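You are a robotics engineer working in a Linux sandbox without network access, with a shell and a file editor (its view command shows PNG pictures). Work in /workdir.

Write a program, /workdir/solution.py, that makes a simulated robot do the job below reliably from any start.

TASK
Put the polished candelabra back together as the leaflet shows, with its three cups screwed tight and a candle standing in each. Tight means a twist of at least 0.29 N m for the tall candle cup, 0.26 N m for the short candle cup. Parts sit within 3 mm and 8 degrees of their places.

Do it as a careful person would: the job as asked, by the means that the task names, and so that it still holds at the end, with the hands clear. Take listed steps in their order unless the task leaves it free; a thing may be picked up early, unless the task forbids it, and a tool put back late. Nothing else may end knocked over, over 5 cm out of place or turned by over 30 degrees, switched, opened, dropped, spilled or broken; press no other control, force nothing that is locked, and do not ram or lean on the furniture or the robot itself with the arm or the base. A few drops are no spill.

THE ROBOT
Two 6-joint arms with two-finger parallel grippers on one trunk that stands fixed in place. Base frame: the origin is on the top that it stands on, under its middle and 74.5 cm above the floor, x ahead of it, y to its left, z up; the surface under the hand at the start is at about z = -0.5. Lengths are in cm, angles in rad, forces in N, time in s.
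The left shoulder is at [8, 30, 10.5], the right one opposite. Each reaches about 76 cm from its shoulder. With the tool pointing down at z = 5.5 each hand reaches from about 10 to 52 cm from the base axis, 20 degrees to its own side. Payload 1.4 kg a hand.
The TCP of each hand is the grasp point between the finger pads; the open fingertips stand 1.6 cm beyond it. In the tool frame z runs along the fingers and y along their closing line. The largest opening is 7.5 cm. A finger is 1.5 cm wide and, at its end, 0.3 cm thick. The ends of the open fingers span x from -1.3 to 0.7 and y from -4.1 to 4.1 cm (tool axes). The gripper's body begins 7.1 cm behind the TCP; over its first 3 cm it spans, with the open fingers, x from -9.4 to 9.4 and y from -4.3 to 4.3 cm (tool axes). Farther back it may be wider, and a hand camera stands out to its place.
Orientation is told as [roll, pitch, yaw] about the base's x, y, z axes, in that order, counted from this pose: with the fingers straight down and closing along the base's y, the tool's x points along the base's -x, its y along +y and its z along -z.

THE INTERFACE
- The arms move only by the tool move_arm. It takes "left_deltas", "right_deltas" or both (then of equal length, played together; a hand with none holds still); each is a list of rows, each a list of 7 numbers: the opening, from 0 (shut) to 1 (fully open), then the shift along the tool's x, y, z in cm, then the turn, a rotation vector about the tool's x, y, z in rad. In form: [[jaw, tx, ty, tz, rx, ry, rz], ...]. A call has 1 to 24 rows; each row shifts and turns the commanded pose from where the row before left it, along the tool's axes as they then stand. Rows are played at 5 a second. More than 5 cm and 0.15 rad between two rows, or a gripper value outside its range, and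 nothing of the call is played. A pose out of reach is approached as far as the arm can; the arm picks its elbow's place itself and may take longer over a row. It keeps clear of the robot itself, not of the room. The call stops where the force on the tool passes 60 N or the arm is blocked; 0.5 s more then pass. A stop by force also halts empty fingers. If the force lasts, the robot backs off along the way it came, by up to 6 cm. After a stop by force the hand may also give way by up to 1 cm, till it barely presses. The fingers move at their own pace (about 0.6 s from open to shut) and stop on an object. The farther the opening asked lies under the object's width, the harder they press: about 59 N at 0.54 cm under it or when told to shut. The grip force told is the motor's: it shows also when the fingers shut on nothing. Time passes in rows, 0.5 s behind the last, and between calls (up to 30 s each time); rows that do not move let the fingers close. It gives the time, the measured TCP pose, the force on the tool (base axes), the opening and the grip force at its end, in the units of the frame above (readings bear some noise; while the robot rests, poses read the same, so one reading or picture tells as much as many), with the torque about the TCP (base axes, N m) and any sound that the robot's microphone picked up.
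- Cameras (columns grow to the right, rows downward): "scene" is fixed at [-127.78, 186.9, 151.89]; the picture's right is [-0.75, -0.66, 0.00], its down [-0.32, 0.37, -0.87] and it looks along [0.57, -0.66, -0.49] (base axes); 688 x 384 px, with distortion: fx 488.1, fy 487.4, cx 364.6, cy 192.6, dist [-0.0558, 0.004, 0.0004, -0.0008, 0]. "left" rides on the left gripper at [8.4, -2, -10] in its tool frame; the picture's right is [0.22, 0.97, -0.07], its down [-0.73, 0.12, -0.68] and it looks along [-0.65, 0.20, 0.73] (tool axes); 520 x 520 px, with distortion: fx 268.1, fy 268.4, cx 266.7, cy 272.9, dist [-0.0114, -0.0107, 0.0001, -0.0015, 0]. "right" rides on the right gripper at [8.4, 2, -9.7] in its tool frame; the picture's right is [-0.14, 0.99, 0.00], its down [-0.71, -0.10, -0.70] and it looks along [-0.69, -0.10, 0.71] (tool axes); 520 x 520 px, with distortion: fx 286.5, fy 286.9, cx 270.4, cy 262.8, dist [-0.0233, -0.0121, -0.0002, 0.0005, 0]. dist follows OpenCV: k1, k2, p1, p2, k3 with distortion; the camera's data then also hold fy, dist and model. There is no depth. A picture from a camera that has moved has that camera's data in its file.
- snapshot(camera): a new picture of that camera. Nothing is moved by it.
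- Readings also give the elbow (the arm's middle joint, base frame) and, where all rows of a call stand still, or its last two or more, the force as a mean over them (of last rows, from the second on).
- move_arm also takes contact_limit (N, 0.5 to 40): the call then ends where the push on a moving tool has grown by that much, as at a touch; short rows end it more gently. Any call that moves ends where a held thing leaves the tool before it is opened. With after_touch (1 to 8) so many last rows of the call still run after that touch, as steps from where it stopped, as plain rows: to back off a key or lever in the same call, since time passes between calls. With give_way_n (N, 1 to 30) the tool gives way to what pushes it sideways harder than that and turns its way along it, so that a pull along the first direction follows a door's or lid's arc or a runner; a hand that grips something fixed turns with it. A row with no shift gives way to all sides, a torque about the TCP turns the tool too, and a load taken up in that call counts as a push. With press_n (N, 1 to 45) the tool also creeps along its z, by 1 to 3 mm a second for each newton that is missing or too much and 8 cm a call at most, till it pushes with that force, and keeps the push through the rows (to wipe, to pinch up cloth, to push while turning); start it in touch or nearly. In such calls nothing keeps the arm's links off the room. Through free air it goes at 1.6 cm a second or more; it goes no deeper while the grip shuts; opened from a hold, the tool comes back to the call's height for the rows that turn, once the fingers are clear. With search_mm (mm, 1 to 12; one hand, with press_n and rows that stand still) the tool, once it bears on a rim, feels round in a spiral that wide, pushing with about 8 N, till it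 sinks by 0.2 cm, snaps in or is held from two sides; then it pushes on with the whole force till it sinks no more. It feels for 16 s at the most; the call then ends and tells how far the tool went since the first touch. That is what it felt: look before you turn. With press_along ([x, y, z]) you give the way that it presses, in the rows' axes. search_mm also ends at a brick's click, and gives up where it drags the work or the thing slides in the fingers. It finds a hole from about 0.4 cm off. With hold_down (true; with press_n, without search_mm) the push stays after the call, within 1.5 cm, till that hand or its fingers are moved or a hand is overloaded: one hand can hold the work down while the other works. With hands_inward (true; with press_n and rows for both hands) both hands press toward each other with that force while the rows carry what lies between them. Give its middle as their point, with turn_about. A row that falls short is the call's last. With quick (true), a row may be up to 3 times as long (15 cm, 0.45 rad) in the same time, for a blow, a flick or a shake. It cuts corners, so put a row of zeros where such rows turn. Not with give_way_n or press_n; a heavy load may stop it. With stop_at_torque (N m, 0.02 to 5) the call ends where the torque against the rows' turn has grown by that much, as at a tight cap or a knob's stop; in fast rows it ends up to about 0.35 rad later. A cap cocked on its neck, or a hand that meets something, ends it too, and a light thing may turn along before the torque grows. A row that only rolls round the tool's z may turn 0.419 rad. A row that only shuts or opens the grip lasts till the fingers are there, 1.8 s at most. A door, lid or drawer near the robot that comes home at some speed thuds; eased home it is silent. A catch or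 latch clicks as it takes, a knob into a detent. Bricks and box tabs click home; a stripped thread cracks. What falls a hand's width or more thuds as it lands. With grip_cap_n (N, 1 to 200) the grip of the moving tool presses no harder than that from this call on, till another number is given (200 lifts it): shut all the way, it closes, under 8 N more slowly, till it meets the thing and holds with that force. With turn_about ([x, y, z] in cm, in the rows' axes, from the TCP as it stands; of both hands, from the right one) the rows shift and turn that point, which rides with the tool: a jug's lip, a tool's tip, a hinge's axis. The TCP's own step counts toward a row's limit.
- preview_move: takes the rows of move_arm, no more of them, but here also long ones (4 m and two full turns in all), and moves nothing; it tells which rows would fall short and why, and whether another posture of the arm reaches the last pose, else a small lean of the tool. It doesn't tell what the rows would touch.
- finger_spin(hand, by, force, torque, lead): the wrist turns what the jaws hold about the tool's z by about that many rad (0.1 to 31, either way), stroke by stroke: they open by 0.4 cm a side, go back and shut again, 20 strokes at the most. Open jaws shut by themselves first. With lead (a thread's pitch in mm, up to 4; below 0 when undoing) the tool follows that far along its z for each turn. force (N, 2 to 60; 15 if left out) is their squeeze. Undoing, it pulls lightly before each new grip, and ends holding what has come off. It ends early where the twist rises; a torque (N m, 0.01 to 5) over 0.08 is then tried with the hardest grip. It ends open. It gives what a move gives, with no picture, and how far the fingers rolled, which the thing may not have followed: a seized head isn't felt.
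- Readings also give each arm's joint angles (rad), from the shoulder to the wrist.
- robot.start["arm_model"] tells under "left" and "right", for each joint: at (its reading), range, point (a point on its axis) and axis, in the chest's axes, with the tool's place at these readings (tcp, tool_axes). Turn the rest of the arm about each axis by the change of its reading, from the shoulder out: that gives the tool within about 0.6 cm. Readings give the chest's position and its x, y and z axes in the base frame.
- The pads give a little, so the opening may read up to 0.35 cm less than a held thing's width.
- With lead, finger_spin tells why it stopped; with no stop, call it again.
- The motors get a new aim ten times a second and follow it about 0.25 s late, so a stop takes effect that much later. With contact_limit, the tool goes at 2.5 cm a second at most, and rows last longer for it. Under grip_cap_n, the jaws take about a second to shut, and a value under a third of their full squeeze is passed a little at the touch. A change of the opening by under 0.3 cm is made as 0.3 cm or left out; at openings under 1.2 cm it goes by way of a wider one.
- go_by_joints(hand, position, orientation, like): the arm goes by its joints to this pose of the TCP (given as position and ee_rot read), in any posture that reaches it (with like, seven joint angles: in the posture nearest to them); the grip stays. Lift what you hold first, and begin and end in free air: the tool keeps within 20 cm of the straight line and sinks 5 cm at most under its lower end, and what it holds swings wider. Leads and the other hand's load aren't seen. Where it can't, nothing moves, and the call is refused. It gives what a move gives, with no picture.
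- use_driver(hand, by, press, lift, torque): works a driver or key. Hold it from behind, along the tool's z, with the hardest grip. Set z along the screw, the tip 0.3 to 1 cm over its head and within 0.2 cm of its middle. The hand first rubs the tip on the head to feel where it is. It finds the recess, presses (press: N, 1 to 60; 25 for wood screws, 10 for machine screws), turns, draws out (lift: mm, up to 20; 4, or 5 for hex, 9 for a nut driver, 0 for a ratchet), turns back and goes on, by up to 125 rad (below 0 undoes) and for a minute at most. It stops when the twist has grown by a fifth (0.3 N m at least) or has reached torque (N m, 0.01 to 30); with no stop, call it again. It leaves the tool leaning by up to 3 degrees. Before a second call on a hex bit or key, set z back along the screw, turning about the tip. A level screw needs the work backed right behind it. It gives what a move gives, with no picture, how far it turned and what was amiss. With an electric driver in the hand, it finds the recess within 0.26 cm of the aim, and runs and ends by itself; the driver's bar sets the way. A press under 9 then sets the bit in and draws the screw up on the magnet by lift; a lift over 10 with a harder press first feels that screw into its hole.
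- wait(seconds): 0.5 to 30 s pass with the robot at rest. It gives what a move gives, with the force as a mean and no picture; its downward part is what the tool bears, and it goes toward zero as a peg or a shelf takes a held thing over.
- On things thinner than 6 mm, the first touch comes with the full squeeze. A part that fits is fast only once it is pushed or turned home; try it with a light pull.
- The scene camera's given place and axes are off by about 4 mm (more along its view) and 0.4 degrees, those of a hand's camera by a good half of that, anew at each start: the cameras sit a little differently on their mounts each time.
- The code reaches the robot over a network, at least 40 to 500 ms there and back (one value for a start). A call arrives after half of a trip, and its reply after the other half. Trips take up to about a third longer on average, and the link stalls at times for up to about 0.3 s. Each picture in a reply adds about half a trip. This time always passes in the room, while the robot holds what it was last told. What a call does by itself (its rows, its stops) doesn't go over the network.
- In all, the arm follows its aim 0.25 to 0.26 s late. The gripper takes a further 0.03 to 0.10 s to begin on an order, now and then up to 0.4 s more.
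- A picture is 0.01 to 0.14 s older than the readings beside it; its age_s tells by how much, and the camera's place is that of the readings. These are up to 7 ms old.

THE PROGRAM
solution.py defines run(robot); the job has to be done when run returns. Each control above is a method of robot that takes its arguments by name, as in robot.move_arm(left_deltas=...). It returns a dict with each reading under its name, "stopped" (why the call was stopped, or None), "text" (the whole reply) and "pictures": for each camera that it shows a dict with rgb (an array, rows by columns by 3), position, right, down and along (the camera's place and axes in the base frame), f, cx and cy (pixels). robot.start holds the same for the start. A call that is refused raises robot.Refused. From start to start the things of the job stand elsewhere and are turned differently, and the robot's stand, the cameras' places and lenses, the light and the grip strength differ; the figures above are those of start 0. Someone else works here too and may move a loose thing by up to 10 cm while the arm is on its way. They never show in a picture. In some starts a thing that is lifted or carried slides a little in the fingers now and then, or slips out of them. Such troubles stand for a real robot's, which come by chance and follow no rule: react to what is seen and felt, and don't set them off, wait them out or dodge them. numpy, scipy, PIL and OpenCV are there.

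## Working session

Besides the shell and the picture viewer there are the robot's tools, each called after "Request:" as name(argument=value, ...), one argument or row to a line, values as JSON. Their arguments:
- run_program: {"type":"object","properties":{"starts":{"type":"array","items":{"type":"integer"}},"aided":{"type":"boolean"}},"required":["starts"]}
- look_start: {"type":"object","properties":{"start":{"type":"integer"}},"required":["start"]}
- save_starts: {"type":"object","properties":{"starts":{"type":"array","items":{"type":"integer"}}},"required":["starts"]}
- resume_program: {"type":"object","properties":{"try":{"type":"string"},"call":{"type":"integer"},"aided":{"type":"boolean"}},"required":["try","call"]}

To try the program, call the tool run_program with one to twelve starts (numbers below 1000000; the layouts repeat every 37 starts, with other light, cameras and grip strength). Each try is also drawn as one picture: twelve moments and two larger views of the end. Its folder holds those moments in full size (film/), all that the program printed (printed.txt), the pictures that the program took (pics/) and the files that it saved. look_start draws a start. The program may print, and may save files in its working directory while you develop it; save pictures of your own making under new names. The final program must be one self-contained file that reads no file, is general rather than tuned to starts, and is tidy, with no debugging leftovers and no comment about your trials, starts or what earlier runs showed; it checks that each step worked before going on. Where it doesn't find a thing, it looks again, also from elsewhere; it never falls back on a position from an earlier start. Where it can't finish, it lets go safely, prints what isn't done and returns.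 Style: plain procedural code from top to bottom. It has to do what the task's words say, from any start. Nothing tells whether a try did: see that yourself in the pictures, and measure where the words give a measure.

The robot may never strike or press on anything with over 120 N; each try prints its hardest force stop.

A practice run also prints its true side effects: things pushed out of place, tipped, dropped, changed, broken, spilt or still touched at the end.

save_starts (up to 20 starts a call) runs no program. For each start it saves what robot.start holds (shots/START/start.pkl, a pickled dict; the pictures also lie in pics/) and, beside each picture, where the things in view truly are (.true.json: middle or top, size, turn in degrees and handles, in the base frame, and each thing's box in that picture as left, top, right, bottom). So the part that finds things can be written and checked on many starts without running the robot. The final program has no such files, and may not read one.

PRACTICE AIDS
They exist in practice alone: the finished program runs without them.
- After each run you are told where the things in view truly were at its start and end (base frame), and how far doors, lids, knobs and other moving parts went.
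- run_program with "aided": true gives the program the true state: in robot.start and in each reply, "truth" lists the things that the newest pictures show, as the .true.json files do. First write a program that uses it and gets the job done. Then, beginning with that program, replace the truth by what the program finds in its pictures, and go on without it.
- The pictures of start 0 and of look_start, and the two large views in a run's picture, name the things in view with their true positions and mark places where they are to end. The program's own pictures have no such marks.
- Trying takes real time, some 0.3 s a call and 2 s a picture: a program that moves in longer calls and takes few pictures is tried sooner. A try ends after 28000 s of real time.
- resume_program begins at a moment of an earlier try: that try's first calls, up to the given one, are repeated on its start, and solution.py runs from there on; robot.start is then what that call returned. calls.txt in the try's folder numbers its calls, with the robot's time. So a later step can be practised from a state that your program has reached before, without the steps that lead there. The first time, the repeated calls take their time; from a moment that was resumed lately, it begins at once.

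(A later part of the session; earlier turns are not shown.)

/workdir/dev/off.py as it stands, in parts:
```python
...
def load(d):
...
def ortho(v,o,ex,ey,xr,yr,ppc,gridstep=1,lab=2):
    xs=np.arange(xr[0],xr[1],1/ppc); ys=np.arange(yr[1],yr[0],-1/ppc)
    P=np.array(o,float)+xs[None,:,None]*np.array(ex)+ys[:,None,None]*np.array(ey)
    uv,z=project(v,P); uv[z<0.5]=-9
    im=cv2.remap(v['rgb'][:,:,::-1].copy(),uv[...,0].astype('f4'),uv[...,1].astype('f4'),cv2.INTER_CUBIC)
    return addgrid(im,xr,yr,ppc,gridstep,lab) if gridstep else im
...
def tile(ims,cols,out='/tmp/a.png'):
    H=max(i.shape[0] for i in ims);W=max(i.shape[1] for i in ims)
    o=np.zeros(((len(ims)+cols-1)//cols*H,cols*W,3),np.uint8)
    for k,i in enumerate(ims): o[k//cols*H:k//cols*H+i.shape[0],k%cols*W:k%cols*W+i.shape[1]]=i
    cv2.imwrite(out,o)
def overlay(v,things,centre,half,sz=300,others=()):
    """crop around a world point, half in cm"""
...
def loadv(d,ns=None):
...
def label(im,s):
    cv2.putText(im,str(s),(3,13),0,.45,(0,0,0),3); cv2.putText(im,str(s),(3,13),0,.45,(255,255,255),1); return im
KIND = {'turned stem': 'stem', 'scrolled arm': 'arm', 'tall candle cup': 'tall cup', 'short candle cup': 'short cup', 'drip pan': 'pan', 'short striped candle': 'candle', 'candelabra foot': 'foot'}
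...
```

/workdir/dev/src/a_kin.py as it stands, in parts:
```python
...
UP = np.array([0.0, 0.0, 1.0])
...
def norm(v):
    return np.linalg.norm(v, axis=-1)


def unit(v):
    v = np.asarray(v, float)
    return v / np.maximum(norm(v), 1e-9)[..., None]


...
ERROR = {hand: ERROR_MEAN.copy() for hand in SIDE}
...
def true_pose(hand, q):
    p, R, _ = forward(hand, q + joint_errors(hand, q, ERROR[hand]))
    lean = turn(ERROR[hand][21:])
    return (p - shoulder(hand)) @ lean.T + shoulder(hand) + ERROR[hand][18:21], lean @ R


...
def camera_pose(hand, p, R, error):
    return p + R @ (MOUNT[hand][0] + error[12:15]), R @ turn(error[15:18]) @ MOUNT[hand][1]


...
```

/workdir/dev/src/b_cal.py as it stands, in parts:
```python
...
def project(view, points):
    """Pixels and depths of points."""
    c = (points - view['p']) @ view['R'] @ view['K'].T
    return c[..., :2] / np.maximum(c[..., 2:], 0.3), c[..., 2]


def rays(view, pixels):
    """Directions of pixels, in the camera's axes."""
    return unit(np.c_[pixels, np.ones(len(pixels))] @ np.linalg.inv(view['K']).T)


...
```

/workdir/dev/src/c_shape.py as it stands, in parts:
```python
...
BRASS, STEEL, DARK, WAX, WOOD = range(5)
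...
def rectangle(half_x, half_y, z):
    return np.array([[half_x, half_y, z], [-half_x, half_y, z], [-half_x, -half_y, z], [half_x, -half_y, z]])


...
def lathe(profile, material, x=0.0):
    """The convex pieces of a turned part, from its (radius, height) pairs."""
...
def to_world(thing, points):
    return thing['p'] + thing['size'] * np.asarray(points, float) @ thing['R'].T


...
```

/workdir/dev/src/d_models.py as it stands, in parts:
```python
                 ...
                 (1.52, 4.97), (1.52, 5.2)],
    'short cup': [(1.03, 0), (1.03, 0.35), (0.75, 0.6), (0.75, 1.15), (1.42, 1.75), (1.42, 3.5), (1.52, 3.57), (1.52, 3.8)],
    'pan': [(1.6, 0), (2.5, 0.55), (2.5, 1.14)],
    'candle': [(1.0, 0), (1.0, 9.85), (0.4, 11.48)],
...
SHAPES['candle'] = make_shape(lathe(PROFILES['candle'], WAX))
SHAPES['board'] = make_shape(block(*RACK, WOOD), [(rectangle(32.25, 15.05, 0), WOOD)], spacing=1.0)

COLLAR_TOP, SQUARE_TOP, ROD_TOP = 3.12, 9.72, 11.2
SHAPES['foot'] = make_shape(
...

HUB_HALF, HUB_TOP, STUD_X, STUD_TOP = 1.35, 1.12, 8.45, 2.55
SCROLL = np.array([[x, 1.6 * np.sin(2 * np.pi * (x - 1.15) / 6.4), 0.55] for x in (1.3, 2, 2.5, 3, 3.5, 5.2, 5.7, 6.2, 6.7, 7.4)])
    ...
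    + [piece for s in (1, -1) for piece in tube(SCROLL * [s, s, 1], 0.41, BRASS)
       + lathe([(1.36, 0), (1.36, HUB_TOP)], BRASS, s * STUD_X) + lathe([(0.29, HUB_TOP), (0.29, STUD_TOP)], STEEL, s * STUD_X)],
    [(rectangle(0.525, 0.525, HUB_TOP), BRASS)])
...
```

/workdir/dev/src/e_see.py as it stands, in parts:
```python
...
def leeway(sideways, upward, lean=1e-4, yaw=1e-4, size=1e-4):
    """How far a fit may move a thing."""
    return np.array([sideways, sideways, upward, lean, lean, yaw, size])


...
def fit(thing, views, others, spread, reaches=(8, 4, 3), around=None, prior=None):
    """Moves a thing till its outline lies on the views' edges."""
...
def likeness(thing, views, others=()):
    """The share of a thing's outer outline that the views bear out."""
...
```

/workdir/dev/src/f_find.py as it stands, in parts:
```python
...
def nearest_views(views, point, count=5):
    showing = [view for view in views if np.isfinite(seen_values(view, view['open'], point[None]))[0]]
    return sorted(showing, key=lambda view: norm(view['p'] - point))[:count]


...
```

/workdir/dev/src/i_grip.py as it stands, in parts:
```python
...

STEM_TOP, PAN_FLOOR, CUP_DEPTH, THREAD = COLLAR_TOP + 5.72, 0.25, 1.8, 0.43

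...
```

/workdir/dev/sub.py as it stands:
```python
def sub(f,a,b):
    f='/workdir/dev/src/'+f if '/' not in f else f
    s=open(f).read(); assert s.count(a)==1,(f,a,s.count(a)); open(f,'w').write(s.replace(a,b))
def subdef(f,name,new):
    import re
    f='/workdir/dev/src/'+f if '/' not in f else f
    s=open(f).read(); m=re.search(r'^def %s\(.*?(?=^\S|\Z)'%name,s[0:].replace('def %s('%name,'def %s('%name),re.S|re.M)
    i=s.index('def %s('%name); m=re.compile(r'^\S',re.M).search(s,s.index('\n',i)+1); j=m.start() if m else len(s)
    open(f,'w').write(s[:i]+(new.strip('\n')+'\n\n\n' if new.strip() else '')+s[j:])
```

```bash
cd /workdir/runs; /workdir/dev/lg 019_start8 377 467 'found|candle|near' 150 | sed 's/ T \[.*//' | head -70; ls 019_start8/o | tr '\n' ','
```

```text
378 pick look left pan 82 .81 [-.01 -.21 .03] [-1.1 .3 -6.]
383 pick look left pan 83 .76 [.07 -.23 .07] [-.7 -.1 2.]
384 at grip [.03 .07 0.] lag [-.11 .2 .04] F [-1.8 .3 .6]
385 shut [.01 -.05 -.03] lag [-.14 .08 .01] F [1.6 .5 2.1]
387 held 84 .80 [.06 .24 .13] [1.1 .3 -.7]
391 watch d 25.2 along -.04 up .27
393 foot [.31 -.27 -0.] [-0. -0. -.2] .46 yaw -.5
393 arm [-.2 .09 -.04] [.2 .1 .4] .46 yaw -.2
393 held 85 .68 [-.15 .13 -.02] [.3 .5 2.2]
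400 foot [.17 -.64 .03] [-0. -0. .5] .60 yaw -.0
400 arm [-.17 .03 -.03] [.1 -0. 3.] .28 yaw 3.3
400 held 87 .68 [.17 -.11 -0.] [.1 -.3 .9]
400 line up [-.85 -.52 .03] .6
407 foot [.07 .03 -0.] [0. 0. -.1] .64 yaw -.1
407 arm [-.05 .07 -.02] [.2 0. 2.] .28 yaw 5.2
407 held 89 .70 [-.17 .11 .01] [.2 .5 .9]
407 line up [.17 -.32 .12] .4
414 foot [.07 .11 0.] [0. 0. .2] .62 yaw .0
414 arm [-0. .1 -.02] [.1 0. -.7] .32 yaw 4.7
414 held 91 .71 [-.05 .02 -.06] [-.2 -0. -1.]
414 line up [.13 .42 -.04] .8
421 foot [-.09 -.09 0.] [0. 0. -.2] .62 yaw -.1
421 arm [.02 .09 .03] [.1 0. -.4] .35 yaw 4.2
421 held 93 .67 [.06 -.02 .05] [.2 -.2 -.9]
421 line up [-.05 -.01 .02] .4
423 down 1.83 [-.08 .03 .05] [.3 -.7 .4]
424 down 1.63 [-.15 .13 -0.] [.9 -.7 .2]
425 down 1.43 [-.07 .07 .05] [.6 -.9 .8]
426 down 1.23 [.02 .03 -.04] [0. -.1 -.9]
427 down 1.03 [.16 -.16 .13] [.7 -.3 3.1]
428 down .83 [.3 -.29 .3] [.6 0. 4.3]
430 foot [-.12 -.04 -0.] [0. 0. -.1] .61 yaw -.2
430 arm [-.06 .13 .01] [.1 -0. -2.3] .38 yaw 1.8
430 held 95 .69 [.01 0. .04] [.1 -.2 -.9]
430 LOWERED left pan height 1.24 peck [0. 0. 0.]
437 foot [.09 .01 0.] [0. -0. 0.] .64 yaw -.2
437 arm [.02 .24 -.05] [.1 0. -2.4] .49 yaw -.6
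437 held 97 .74 [-.04 .05 -.07] [-.3 .4 2.1]
437 line up [.32 .32 -.04] .7
440 foot [.05 .05 -0.] [0. -0. .1] .65 yaw -.0
440 arm [-.02 .16 0.] [-.2 -0. .8] .58 yaw .3
440 held 99 .73 [.01 -.02 .02] [.2 -.3 1.3]
440 line up [.04 .1 -.08] .7
447 foot [-.03 -.08 0.] [0. 0. .1] .64 yaw .0
447 arm [-.02 .08 .03] [-.1 -0. -.1] .58 yaw .3
447 held 101 .72 [-0. -.02 .01] [-.1 0. -1.1]
447 line up [-.02 -.02 -.02] .1
449 down 1.87 [.03 .02 .03] [.1 -.1 -.1]
450 down 1.67 [.02 -.02 .02] [0. .5 .8]
451 down 1.47 [-.03 .08 -.04] [.7 -.7 -.2]
452 down 1.27 [.06 .03 .1] [0. .7 .4]
453 down 1.07 [.03 .04 .11] [.7 -.2 .4]
454 down .87 [-.02 -.02 .1] [.2 -1.4 -.2]
455 down .67 [-.02 -.02 .11] [.7 .5 .6]
456 down .47 [-.01 -0. .1] [.2 .5 .5]
457 down .27 [-.06 -.05 .13] [.6 -.4 1.5]
458 down .07 [-.05 -.05 .12] [.2 .4 1.1]
459 down -.13 [-.03 -.05 .14] [0. .4 .8]
460 down -.33 [.01 -.09 .32] [-1.8 0. 4.9]
462 foot [-.04 -.14 0.] [0. 0. -.1] .57 yaw -.1
462 arm [-.02 .07 .01] [0. .1 .1] .59 yaw .2
462 held 103 .72 [-.03 .01 .03] [.1 .1 -.1]
462 LOWERED left pan height -.07 peck [0. 0. 0.]
467 foot [-.14 .2 -0.] [-0. 0. -.1] .61 yaw -.2
467 arm [.05 -.11 .03] [-.2 -0. -0.] .56 yaw .1
467 SEATED left pan .71 [.17 -.13 -.09] [-.7 -1.7 -0.] TRUE left pan [35.7, 4.5, 10.8] y-88.0 t0 arm [36.3, -3.9, 10.2] y95.0 t0 foot [36.3, -3.9, 5.9
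019 stem.png,021 stem.png,023 stem.png,025 stem.png,027 stem.png,029 stem.png,031 stem end.png,036 arm.png,038 arm.png,040 arm.png,042 arm.png,044 arm end.png,049 tall cup.png,051 tall cup.png,053 tall cup.png,055 tall cup.png,065 tall cup end.png,085 left pan.png,087 left pan.png,089 left pan.png,091 left pan.png,093 left pan.png,095 left pan.png,097 left pan.png,099 left pan.png,101 left pan.png,103 left pan.png,105 left pan end.png,110 right pan.png,112 right pan.png,114 right pan.png,116 right pan.png,118 right pan.png,120 right pan.png,122 right pan.png,124 right pan.png,126 right pan.png,128 right pan end.png,
```

```bash
cd /workdir/runs; cat > /tmp/p1.py <<'E'
exec(open('/workdir/dev/off.py').read())
from scipy.optimize import least_squares
sift=cv2.SIFT_create(contrastThreshold=0.012,nfeatures=2500)
def feats(v):
    g=cv2.cvtColor(v['rgb'],cv2.COLOR_RGB2GRAY); k,l=sift.detectAndCompute(cv2.normalize(g,None,0,255,cv2.NORM_MINMAX),v['open'])
    v['rays']=rays(v,np.array([x.pt for x in k])-.25); v['look']=np.sqrt(l/np.maximum(l.sum(1,keepdims=True),1))
def match(a,b):
    al=a@b.T; own,pa=np.arange(len(al)),al.argmax(1); best,mu=al[own,pa],al.argmax(0)[pa]==own; al[own,pa]=0
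    k=mu&(1-best<.65*(1-al.max(1))); return own[k],pa[k]
def build(S):
    for v in S: feats(v); v['X']=np.full((len(v['rays']),3),np.nan); v['ang']=np.zeros(len(v['rays']))
    for i,u in enumerate(S):
        for w in S[:i]:
            ia,ib=match(u['look'],w['look']); a,b=u['rays'][ia]@u['R'].T,w['rays'][ib]@w['R'].T; t=w['p']-u['p']; n=np.cross(a,b); s=(np.cross(t,b)*n).sum(1)/(n*n).sum(1)
            ok=(np.abs(unit(n)@t)<.003*s)&(s>3)&(norm(n)>.15); X=u['p']+s[:,None]*a
            for v,ix in (u,ia),(w,ib):
                m=ok&(norm(n)>v['ang'][ix]); v['X'][ix[m]]=X[m]; v['ang'][ix[m]]=norm(n)[m]
def locate(v,S):
    feats(v); A=[];X=[]
    for u in S:
        ia,ib=match(v['look'],u['look']); ok=np.isfinite(u['X'][ib,0]); A.append(v['rays'][ia[ok]]); X.append(u['X'][ib[ok]])
    A,X=np.vstack(A),np.vstack(X); ok=norm(unit(X-v['p'])@v['R']-A)<.08; A,X=A[ok],X[ok]
    if len(A)<15: return None
    def f(x):
        p,R=camera_pose(v['hand'],*true_pose(v['hand'],v['q']+x),ERROR[v['hand']]); return np.r_[(unit(X-p)@R-A).ravel()/.003,x/.03]
    x=np.zeros(6)
    for s in 8,1: x=least_squares(f,x,loss='cauchy',f_scale=s).x
    r=norm(f(x)[:-6].reshape(-1,3)); return x,(r<2).sum(),np.median(r)*.003*280,np.median(norm(f(0*x)[:-6].reshape(-1,3)))*.003*280
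if sys.argv[0].endswith('p1.py'):
    V=loadv(sys.argv[1]); S=V[:16]; build(S); out=[]
    for v in V[int(sys.argv[2])::int(sys.argv[3])]:
        r=locate(v,S)
        if r: print(v['n'],v['hand'][0],v['tag'][:9],'q',v['q'].round(1),'dq',np.degrees(r[0]).round(1),'n%d res %.1f was %.1f'%r[1:],'H' if v['held'][v['hand']] else '')
E
OMP_NUM_THREADS=2 python3 /tmp/p1.py 019_start8 16 3
```

```text
16 l stem q [-1.1 -0.3  2.3  0.5 -0.1 -0.2] dq [ -1.9   8.7 -11.2   6.1  -2.3  -6.1] n57 res 1.0 was 1.1 
19 l stem q [-0.8  0.4  1.3  0.9 -0.  -0. ] dq [-0.5  0.  -0.1  0.2 -0.3 -0.2] n117 res 0.9 was 2.6 H
22 r stem q [ 0.1 -0.1  2.1  0.5 -0.6  0.3] dq [ 0.   0.  -1.4  2.1  0.4  0.3] n140 res 0.8 was 1.7 
25 l stem q [-0.8  0.3  1.5  0.8 -0.   0. ] dq [-0.5 -0.  -0.1  0.2 -0.5 -0.4] n101 res 0.9 was 1.8 H
28 r stem q [ 0.1 -0.1  2.1  0.5 -0.6  0.3] dq [-0.  -0.  -0.5  0.8  0.2  0.2] n138 res 1.0 was 1.7 
31 l stem q [-0.8  0.3  1.6  0.6 -0.   0. ] dq [-0.4 -0.1  0.1  0.2 -0.1 -0.2] n48 res 1.3 was 3.0 
34 l arm q [-0.1  0.4  1.7  0.9  0.6  1.4] dq [-0.  -0.1 -0.1  0.  -1.1  0.6] n5 res 4.5 was 4.7 
37 r arm q [ 1.5  0.1  1.9  0.8  0.9 -0.2] dq [-0.3 -0.1 -0.  -0.3 -0.3 -0.4] n118 res 0.6 was 0.7 
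40 l arm q [-0.8  0.4  1.3  1.   0.4  0.7] dq [ 0.   0.3 -0.3  0.1 -0.1 -0. ] n48 res 1.4 was 1.5 H
43 r arm q [ 1.5  0.1  1.9  0.8  0.9 -0.2] dq [-0.3  0.  -0.3  0.1 -0.3 -0.4] n52 res 0.6 was 0.9 
49 l tall cup q [-0.9  0.4  1.1  1.1 -0.3 -0.4] dq [-0.1 -0.  -0.3  0.5  0.5  0.1] n125 res 0.8 was 2.3 H
52 r tall cup q [ 0.2 -0.   1.9  0.6 -0.6 -0.2] dq [-1.   0.7 -0.6  0.6 -1.1 -1. ] n163 res 1.0 was 1.8 
55 l tall cup q [-0.9  0.4  1.3  0.9 -0.3 -0.4] dq [-0.1  0.2 -0.6  0.8  0.3 -0.1] n117 res 0.8 was 1.7 H
58 l tall cup q [-0.7 -0.2  2.7 -0.6 -0.   0. ] dq [ 0.5 -0.6 -0.3  1.2  0.8 -0.2] n64 res 1.5 was 1.7 
61 l tall cup q [-0.7 -0.2  2.7 -0.6 -0.   0. ] dq [ 0.3 -1.4 -0.4  2.3  0.7 -0.6] n66 res 1.4 was 1.7 
67 l left pan q [-0.4 -0.2  2.3  0.5  0.   0.1] dq [ 0.9  0.5 -0.1 -0.5  0.9  0.6] n73 res 1.4 was 2.4 
70 l left pan q [ 0.2 -0.3  2.2  1.1  1.1 -1.8] dq [-0.1 -0.6  0.2  0.   0.  -0.4] n439 res 0.8 was 1.1 
73 l left pan q [-1.1  0.   1.4  1.3  0.2  1.1] dq [-0.4 -0.1  0.1 -0.2 -0.5 -0.3] n152 res 0.4 was 0.6 
76 r left pan q [ 0.5  0.5  1.1  1.3 -1.   1.7] dq [-0.3  0.3 -0.6  0.7 -0.2 -0.6] n94 res 1.1 was 1.6 
79 r left pan q [ 1.1  0.   1.5  1.3 -0.  -1. ] dq [ 0.2  0.1 -0.4  0.4  0.2  0.3] n70 res 0.8 was 0.7 
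85 l left pan q [-0.7 -0.   1.8  0.6  0.   0.1] dq [-0.1 -0.7  0.7 -0.2 -0.1 -0.2] n120 res 1.1 was 1.4 H
88 r left pan q [ 0.7 -0.4  2.1  0.4 -0.3 -0.2] dq [ 0.1  0.  -0.4  0.4  0.3  0.4] n59 res 0.9 was 1.4 
91 l left pan q [-0.7 -0.   1.9  0.5 -0.   0. ] dq [-1.1 -0.5  0.6 -0.3 -1.2 -0.8] n77 res 1.2 was 2.2 H
94 r left pan q [ 0.7 -0.4  2.1  0.4 -0.3 -0.2] dq [ 0.7 -0.1 -0.2  0.2  1.1  0.6] n57 res 0.8 was 1.2 
97 l left pan q [-0.7 -0.   1.9  0.6 -0.   0. ] dq [-0.9 -0.2  0.   0.3 -1.  -0.9] n78 res 1.2 was 1.3 H
100 r left pan q [ 0.7 -0.4  2.1  0.4 -0.3 -0.2] dq [ 0.1 -0.1 -0.2  0.2  0.3  0.4] n70 res 0.8 was 1.3 
103 l left pan q [-0.7 -0.   2.   0.5  0.   0.1] dq [-0.1 -0.3 -0.4  1.1  0.2 -0.1] n77 res 1.3 was 1.4 H
106 r left pan q [ 0.7 -0.4  2.1  0.4 -0.3 -0.2] dq [ 0.5  0.3 -0.7  0.5  0.8  0.6] n74 res 0.8 was 1.4 
109 r right pan q [ 0.6  0.8  1.   0.9 -0.2 -0.4] dq [ 0.1 -0.2 -0.1  0.3 -0.3  0.7] n24 res 1.2 was 2.2 H
112 r right pan q [ 0.5  0.2  1.5  1.1 -0.3 -0.9] dq [-1.1  0.5 -1.2  1.7 -0.7 -1.5] n78 res 1.1 was 2.1 H
115 l right pan q [-1.  -0.1  2.4 -0.2 -0.4 -1.5] dq [-0.6 -0.2 -0.2  0.6 -0.2 -0.4] n43 res 1.1 was 2.2 
118 r right pan q [ 0.5  0.2  1.5  1.1 -0.4 -0.9] dq [-0.5  0.4 -0.6  0.7 -0.4 -0.8] n94 res 1.1 was 1.1 H
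121 l right pan q [-1.  -0.1  2.4 -0.2 -0.4 -1.5] dq [-0.5 -0.2 -0.3  0.7 -0.  -0.5] n47 res 1.0 was 2.1 
124 r right pan q [ 0.5  0.2  1.6  1.1 -0.3 -0.9] dq [-0.5  0.3 -0.5  0.5 -0.3 -0.7] n105 res 1.0 was 1.3 H
127 l right pan q [-1.  -0.1  2.4 -0.2 -0.4 -1.5] dq [-0.5 -0.3 -0.3  0.7 -0.  -0.5] n51 res 1.0 was 2.0 
133 l left cup q [ 0.2 -0.3  2.1  1.1  1.  -1.7] dq [-0.  -0.1 -0.4  0.6 -0.1 -0. ] n447 res 0.7 was 0.8 
136 l left cup q [-1.1  0.   1.5  1.3  0.1  0.9] dq [-0.3  0.4 -0.7  0.6 -0.4 -0.3] n133 res 0.5 was 0.6 
139 r left cup q [-0.3 -0.2  2.   1.2 -1.1  1.6] dq [-0.1  0.6 -0.4  0.7 -0.2 -0.9] n438 res 0.5 was 0.8 
142 r left cup q [ 1.4 -0.3  2.2  1.1  0.9 -1.5] dq [ 0.  -0.1  0.1  0.   0.   0.1] n385 res 0.5 was 0.4 
148 l left cup q [ 0.2 -0.4  2.2  1.   1.  -2. ] dq [-0.  -0.1 -0.4  0.5 -0.1 -0.1] n406 res 0.7 was 0.9 
151 l left cup q [-1.1  0.1  1.4  1.2  0.   0.9] dq [-0.4 -0.3  0.6 -0.6 -0.4 -0.4] n140 res 0.6 was 0.8 
154 r left cup q [-0.2 -0.1  2.1  1.2 -1.1  1.6] dq [-0.   0.6 -0.4  0.5 -0.1 -0.6] n378 res 0.6 was 0.6 
157 r left cup q [ 1.1  0.   1.5  1.3 -0.1 -1. ] dq [ 0.7 -0.  -0.1  0.1  0.8  0.7] n70 res 0.6 was 0.9 
```

```bash
cd /workdir/runs; /workdir/dev/lg 019_start8 325 377 'found|candle|near' 150; cat > /tmp/e.py <<'E'
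exec(open('/workdir/dev/off.py').read())
V=loadv('019_start8',[85,86,87,88,101,102]); ims=[]
for v in V:
    T=v['things']; th=[T[n] for n in ('foot','arm','stem','tall cup')]
    ims.append(label(overlay(v,th,T['foot']['p']+7*UP,12,450),v['n']))
tile([ims[i] for i in (0,2,4,1,3,5)],3)
E
python3 /tmp/e.py
```

```text
325 stroke 2.20 of 2.27 [-.11 -.4 .14] F [.2 -2. 2.4] T [-.09 .09 .84] w 2.91 g 54 | helper [-.06 -.01 -.05] F [3.8 -3.9 .2] T [.04 -.08 -.17]
325 SAVE tight tall cup
333 foot [.15 -.15 -.03] [0. -0. -1.8] .68 yaw 1.3
333 arm [-.04 .03 .11] [.2 .1 1.1] .63 yaw -.5
333 SEATED tall cup .78 [-.02 .04 -.07] [.5 0. -0.] TRUE tall cup [36.3, -3.9, 12.8] y-84.0 t0 arm [36.3, -3.9, 10.2] y95.0 t0 foot [36.3, -3.9, 5.9] 
336 SAVE done tall cup
337 plan left pan left [.95 .15 1. 5. .6 0.] -.1 None
339 pick look left pan 67 .03 [-.09 -.03 -.01] [0. .2 -1.4]
339 TROUBLE left pan the pan is no longer where it was
375 foot [.1 .15 .02] [-0. 0. -1.6] .62 yaw -.3
375 arm [-.15 -.07 -.05] [-.1 0. 1.7] .74 yaw -.4
376 plan left pan left [.95 .15 1. 5. .7 0.] -.3 None
```

View /tmp/a.png

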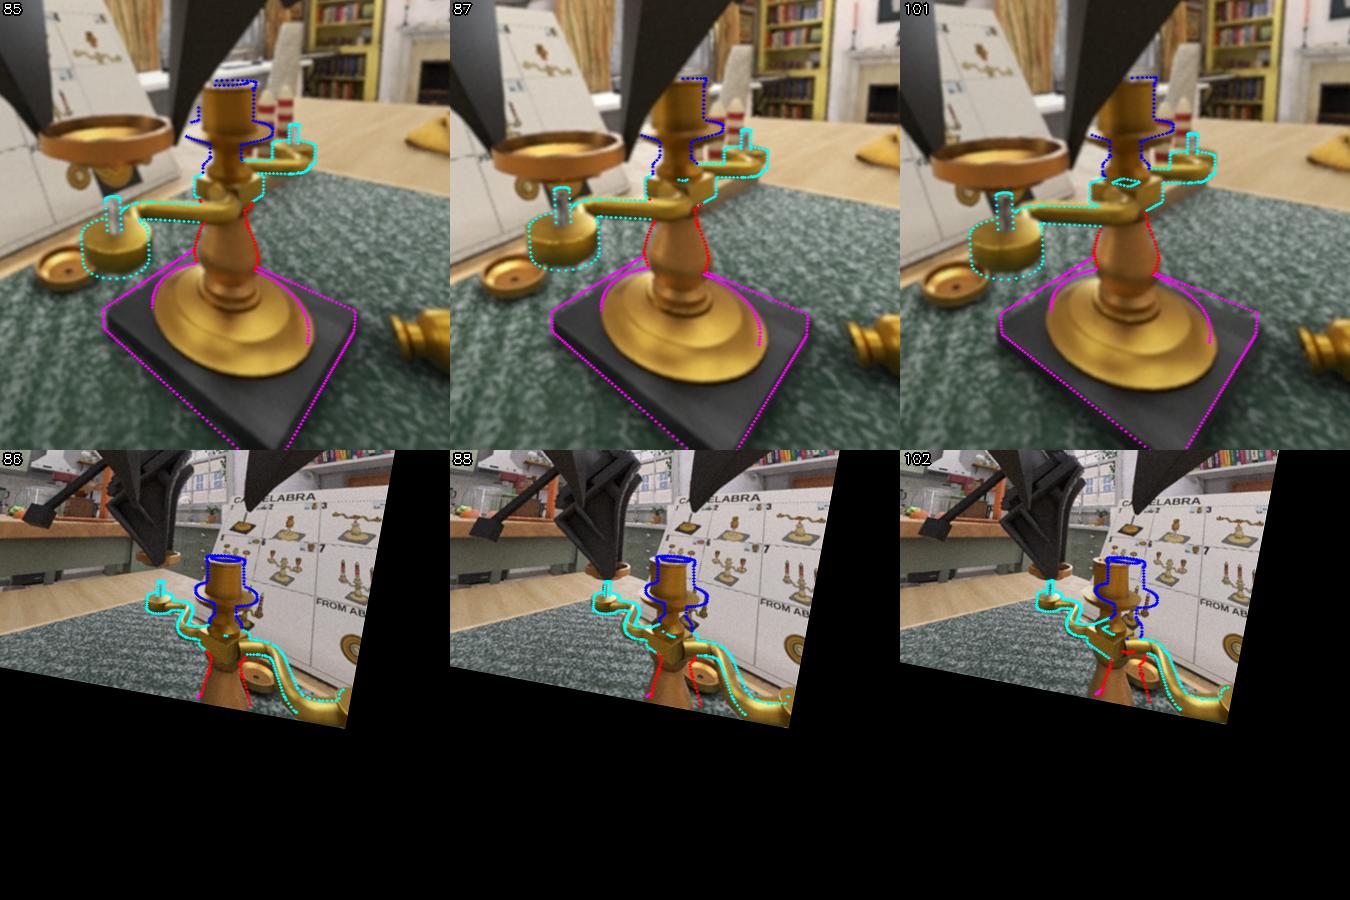

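```bash
cd /workdir/runs; cat > /tmp/e.py <<'E'
exec(open('/workdir/dev/off.py').read())
for r in '019_start2','019_start8','019_start9':
    fs=sorted(glob.glob('/workdir/runs/%s/v/*.pkl'%r)); T={}
    for f in fs[:16]+fs[-40:]:
        v=pickle.load(open(f,'rb'))
        for t in v['truth'] or []:
            if t['name'] in KIND or 'board' in t['name']:
                if t['name'] not in T or t['centre'][2]>4: T[t['name']]=t
    s=v['things']['board']['size']; z=T['candelabra foot']['foot_top_z'][0]; print(r,'size %.4f'%s,'z',z,v['things']['board']['p'])
    for n,t in T.items(): print('  ',n,np.array(t['size'])/s,(np.array(t['foot_top_z'])-z)/s,'%.2f'%((t['centre'][2]-z)/s),t['tilt'])
print(t)
E
python3 /tmp/e.py
```

```text
019_start2 size 1.0366 z 0.4 [31.88 11.17  0.73]
   turned stem [3.57 3.47 5.69] [3.09 8.78] 5.88 0
   scrolled arm [19.58  5.02  2.7 ] [ 8.59 11.19] 9.84 0
   short striped candle [ 2.03  2.03 11.38] [11.87 23.25] 17.56 0
   drip pan [4.92 4.92 1.16] [ 9.84 11.  ] 10.42 0
   tall candle cup [4.73 4.53 5.11] [ 9.84 15.05] 12.44 0
   short candle cup [3.09 2.89 3.76] [10.13 13.99] 12.06 0
   candelabra foot [10.61 10.61 11.09] [ 0.   11.09] 5.60 0
   green project board [66.56 32.32  3.18] [-0.87  2.32] 0.68 0
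019_start8 size 1.0113 z 0.2 [35.94 -4.03  0.24]
   turned stem [3.66 3.46 5.73] [3.07 8.8 ] 5.93 0
   scrolled arm [19.58  5.04  2.67] [ 8.6  11.27] 9.89 0
   short striped candle [ 1.98  1.98 11.37] [ 0.   11.47] 5.73 0
   drip pan [4.94 4.94 1.19] [ 9.89 11.07] 10.48 0
   tall candle cup [4.75 4.55 5.14] [ 9.89 15.03] 12.46 0
   short candle cup [3.07 2.87 3.76] [-1.38  2.97] 0.79 70
   candelabra foot [10.68 10.68 11.07] [ 0.   11.17] 5.64 0
   green project board [66.55 32.33  3.16] [-0.79  2.27] 0.79 0
019_start9 size 0.9687 z 0.0 [35.47  1.99  0.22]
   turned stem [3.61 3.41 5.68] [2.99 8.78] 5.88 0
   scrolled arm [19.61  5.06  2.68] [ 8.57 11.25] 9.91 0
   short striped candle [ 1.96  1.96 11.46] [ 0.   11.36] 5.68 0
   drip pan [4.96 4.96 1.14] [0.   1.14] 0.52 0
   tall candle cup [4.75 4.54 5.16] [10.12 15.28] 12.70 0
   short candle cup [3.1  2.89 3.82] [-0.52  3.1 ] 1.34 78
   candelabra foot [10.63 10.63 11.15] [ 0.   11.15] 5.57 0
   green project board [66.69 32.42  3.1 ] [-0.93  2.27] 0.72 0
{'name': 'green project board', 'centre': [36.0, 2.3, 0.7], 'size': [64.6, 31.4, 3.0], 'yaw': -96.0, 'tilt': 0, 'foot_top_z': [-0.9, 2.2]}
```

```bash
cd /workdir/runs; cat > /tmp/e.py <<'E'
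exec(open('/workdir/dev/off.py').read())
for d in '0 1 2 3 4 5 6 7 8 9 10 11'.split():
    V,b,T,*c=pickle.load(open('/workdir/data/%s/all.pkl'%d,'rb')); print('%.4f'%(b['size']/([t for t in T if 'board' in t['name']][0]['size'][0]/66.9)),end=' ')
print()
ims=[]
for r in '019_start2','019_start8','019_start9':
    V=loadv(r,range(16,260)); c=[]
    for v in V:
        if 'arm' not in v['mounted']: continue
        A=v['things']['arm']
        for s in 1,-1:
            e=to_world(A,[s*8.45,0,.6]); u,z=project(v,e); d=v['p']-e
            if z>0 and (u>40).all() and (u<480).all() and v['open'][int(u[1]),int(u[0])]: c.append((norm(d)+10*abs(unit(d)[2]),v,e))
    seen=[]
    for _,v,e in sorted(c,key=lambda x:x[0]):
        if any(norm(v['p']-p)<4 for p in seen): continue
        seen.append(v['p']); T=v['things']; oth=[T[n] for n in v['mounted'] if n!='arm']
        A=fit(T['arm'],[v],oth,leeway(.2,.2,yaw=.02),(10,6,3))
        ims.append(label(overlay(v,[A],e,4.5,330,oth),r[-1]+' %d'%v['n']))
        if len(seen)==4: break
tile(ims,4)
E
python3 /tmp/e.py
```

```text
1.0052 1.0047 1.0088 1.0014 1.0043 0.9992 0.9991 1.0047 1.0046 1.0038 1.0009 1.0019 
```

View /tmp/a.png

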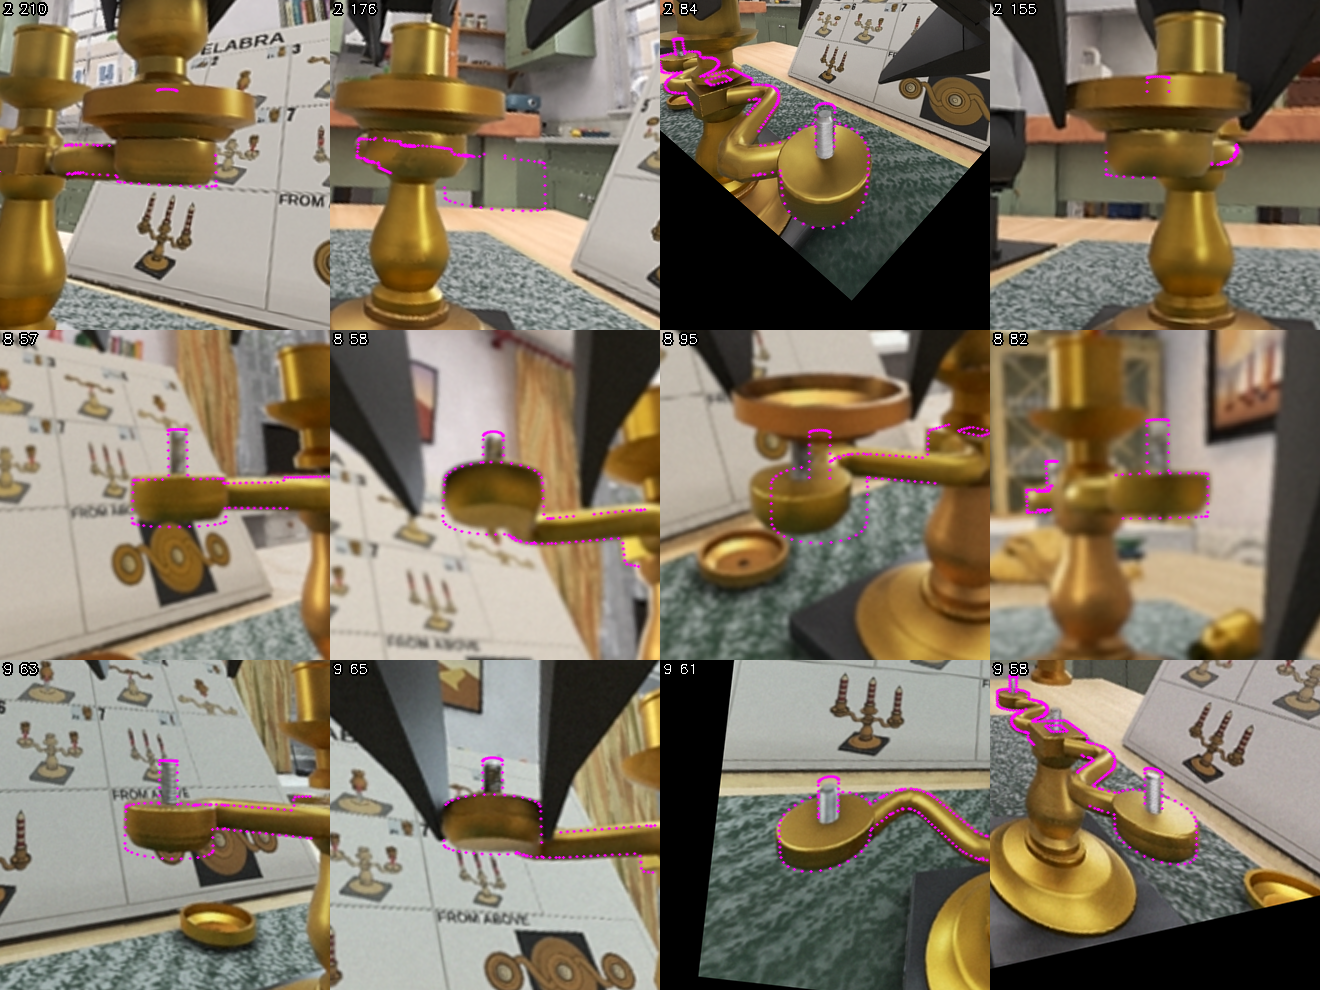

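```bash
cd /workdir/runs; cat > /tmp/m1.py <<'E'
exec(open('/workdir/dev/off.py').read())
ims=[]
def side(v,c,xr,zr,ppc,s):
    d=unit((c-v['p'])*[1,1,0]); ex=np.cross(d,UP)
    return ortho(v,c,ex*s,UP*s,xr,zr,ppc,.5,2)
for r,n,name,loc in [('019_start8',57,'arm',1),('019_start2',210,'arm',1),('019_start9',63,'arm',1)]:
    v=loadv(r,[n])[0]; T=v['things']; oth=[T[n] for n in v['mounted'] if n!='arm']
    A=fit(T['arm'],[v],oth,leeway(.2,.2,yaw=.02),(10,6,3)); c=min([to_world(A,[s*8.45,0,0]) for s in (1,-1)],key=lambda c:norm(c-v['p']))
    print(v['p']-c); ims.append(side(v,c,(-3,3),(-1,6),75,A['size']))
for r,n in [('019_start2',210),('019_start8',82),('019_start2',176)]:
    v=loadv(r,[n])[0]; T=v['things']; oth=[T[n] for n in v['mounted'] if n!='stem']+[T['foot']]
    A=fit(T['stem'],[v],oth,leeway(.2,.2),(10,6,3)); c=A['p']
    print(v['p']-c); ims.append(side(v,c,(-4.5,4.5),(-2,12.5),50,A['size']))
tile(ims,3)
E
python3 /tmp/m1.py
```

```text
[-10.34   7.53   1.13]
[-9.23 -8.57  0.39]
[-10.52   8.03   2.76]
[ -9.89 -17.34   6.46]
[ 4.13 26.35  6.21]
[ -1.67 -22.09   6.94]
```

View /tmp/a.png

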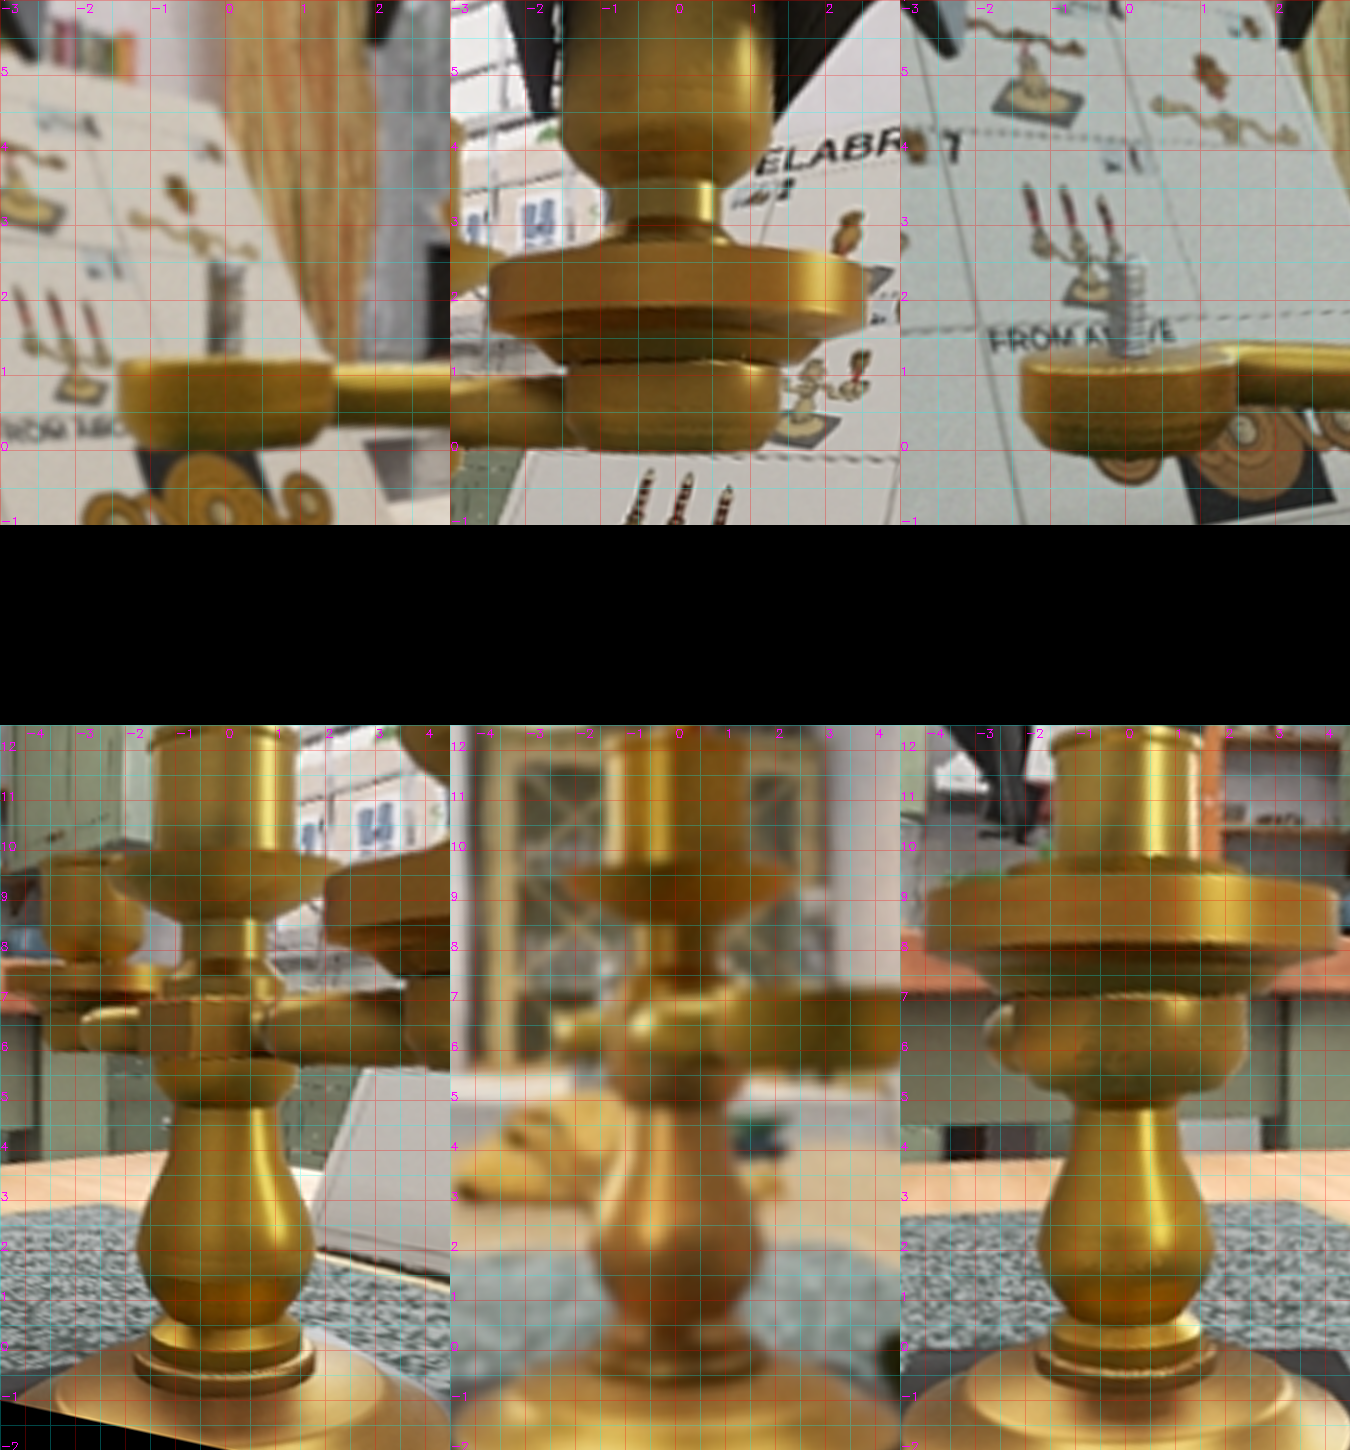

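```bash
cd /workdir/dev; cat > /tmp/e.py <<'E'
exec(open('/workdir/dev/sub.py').read())
sub('d_models.py',"1.35, 1.12, 8.45, 2.55","1.35, 1.12, 8.4, 2.49")
sub('d_models.py',"lathe([(1.36, 0), (1.36, HUB_TOP)], BRASS, s * STUD_X) + lathe([(0.29, HUB_TOP), (0.29, STUD_TOP)], STEEL, s * STUD_X)]","lathe([(1.1, 0), (1.41, 0.45), (1.41, HUB_TOP)], BRASS, s * STUD_X)\n       + lathe([(0.24, HUB_TOP), (0.24, STUD_TOP)], STEEL, s * STUD_X)]")
sub('d_models.py',"rectangle(32.25, 15.05, 0)","rectangle(32.33, 15.09, 0)")
sub('d_models.py',"3.12, 9.72, 11.2","3.08, 9.7, 11.18")
sub('d_models.py',"[(1.6, 0), (2.5, 0.55), (2.5, 1.14)]","[(1.66, 0), (2.5, 0.58), (2.5, 1.16)]")
sub('d_models.py',"(0.75, 1.15), (1.42, 1.75)","(0.75, 1.15), (1.25, 1.5), (1.42, 1.9)")
sub('i_grip.py',"0.25, 1.8, 0.43","0.29, 2.1, 0.43")
E
python3 /tmp/e.py; cat > /tmp/e.py <<'E'
exec(open('/workdir/dev/off.py').read())
ims=[]
for r in '019_start2','019_start8':
    V=loadv(r,list(range(16))+[19,20,21,22]); T=V[-1]['things']; F=T['foot']; W=nearest_views(V[:16],F['p']+UP,8)+V[16:]
    F=fit(F,W,[],leeway(.3,.3,yaw=.03,size=.03),(8,4,2)); print(F['p']-T['board']['p'],F['size']/T['board']['size'],[round(likeness(F,[v]),2) for v in W])
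    for v in W: print((fit(F,[v],[],leeway(.3,1e-4,yaw=.03),(8,4,2))['p']-F['p'])[:2]@unit((F['p']-v['p'])[:2]).round(2),end=' ')
    for v in W[:2]+W[-3:-2]: ims.append(label(overlay(v,[F],F['p']+2*UP,8,450),v['n']))
tile(ims,3)
E
python3 /tmp/e.py
```

```text
[-0.04 -0.02  0.38] 0.9711948084966318 [np.float64(0.87), np.float64(0.78), np.float64(0.86), np.float64(0.51), np.float64(0.56), np.float64(0.49), np.float64(0.43), np.float64(0.48), np.float64(0.66), np.float64(0.37), np.float64(0.71), np.float64(0.37)]
0.03486187683271345 -0.10563522462644154 -0.06265615352317547 0.46707535502419417 0.35246381984296044 -0.2673408215608158 -0.18653102892118617 0.4243579981953359 -0.003623435390622874 -0.5743020824478879 0.035793944125409136 -0.5800565820242197 [-0.1   0.07  0.19] 0.9892394293617947 [np.float64(0.39), np.float64(0.5), np.float64(0.86), np.float64(0.55), np.float64(0.53), np.float64(0.66), np.float64(0.39), np.float64(0.35), np.float64(0.55), np.float64(0.54), np.float64(0.56)]
0.10492914337977867 0.6214191346946979 -0.06179751350126875 0.160076274502516 -0.10106987930286948 0.07089382281475626 0.4810542985330378 0.10964831257643355 -0.1263719512209203 0.18030550386002686 -0.08314215146059883 
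```

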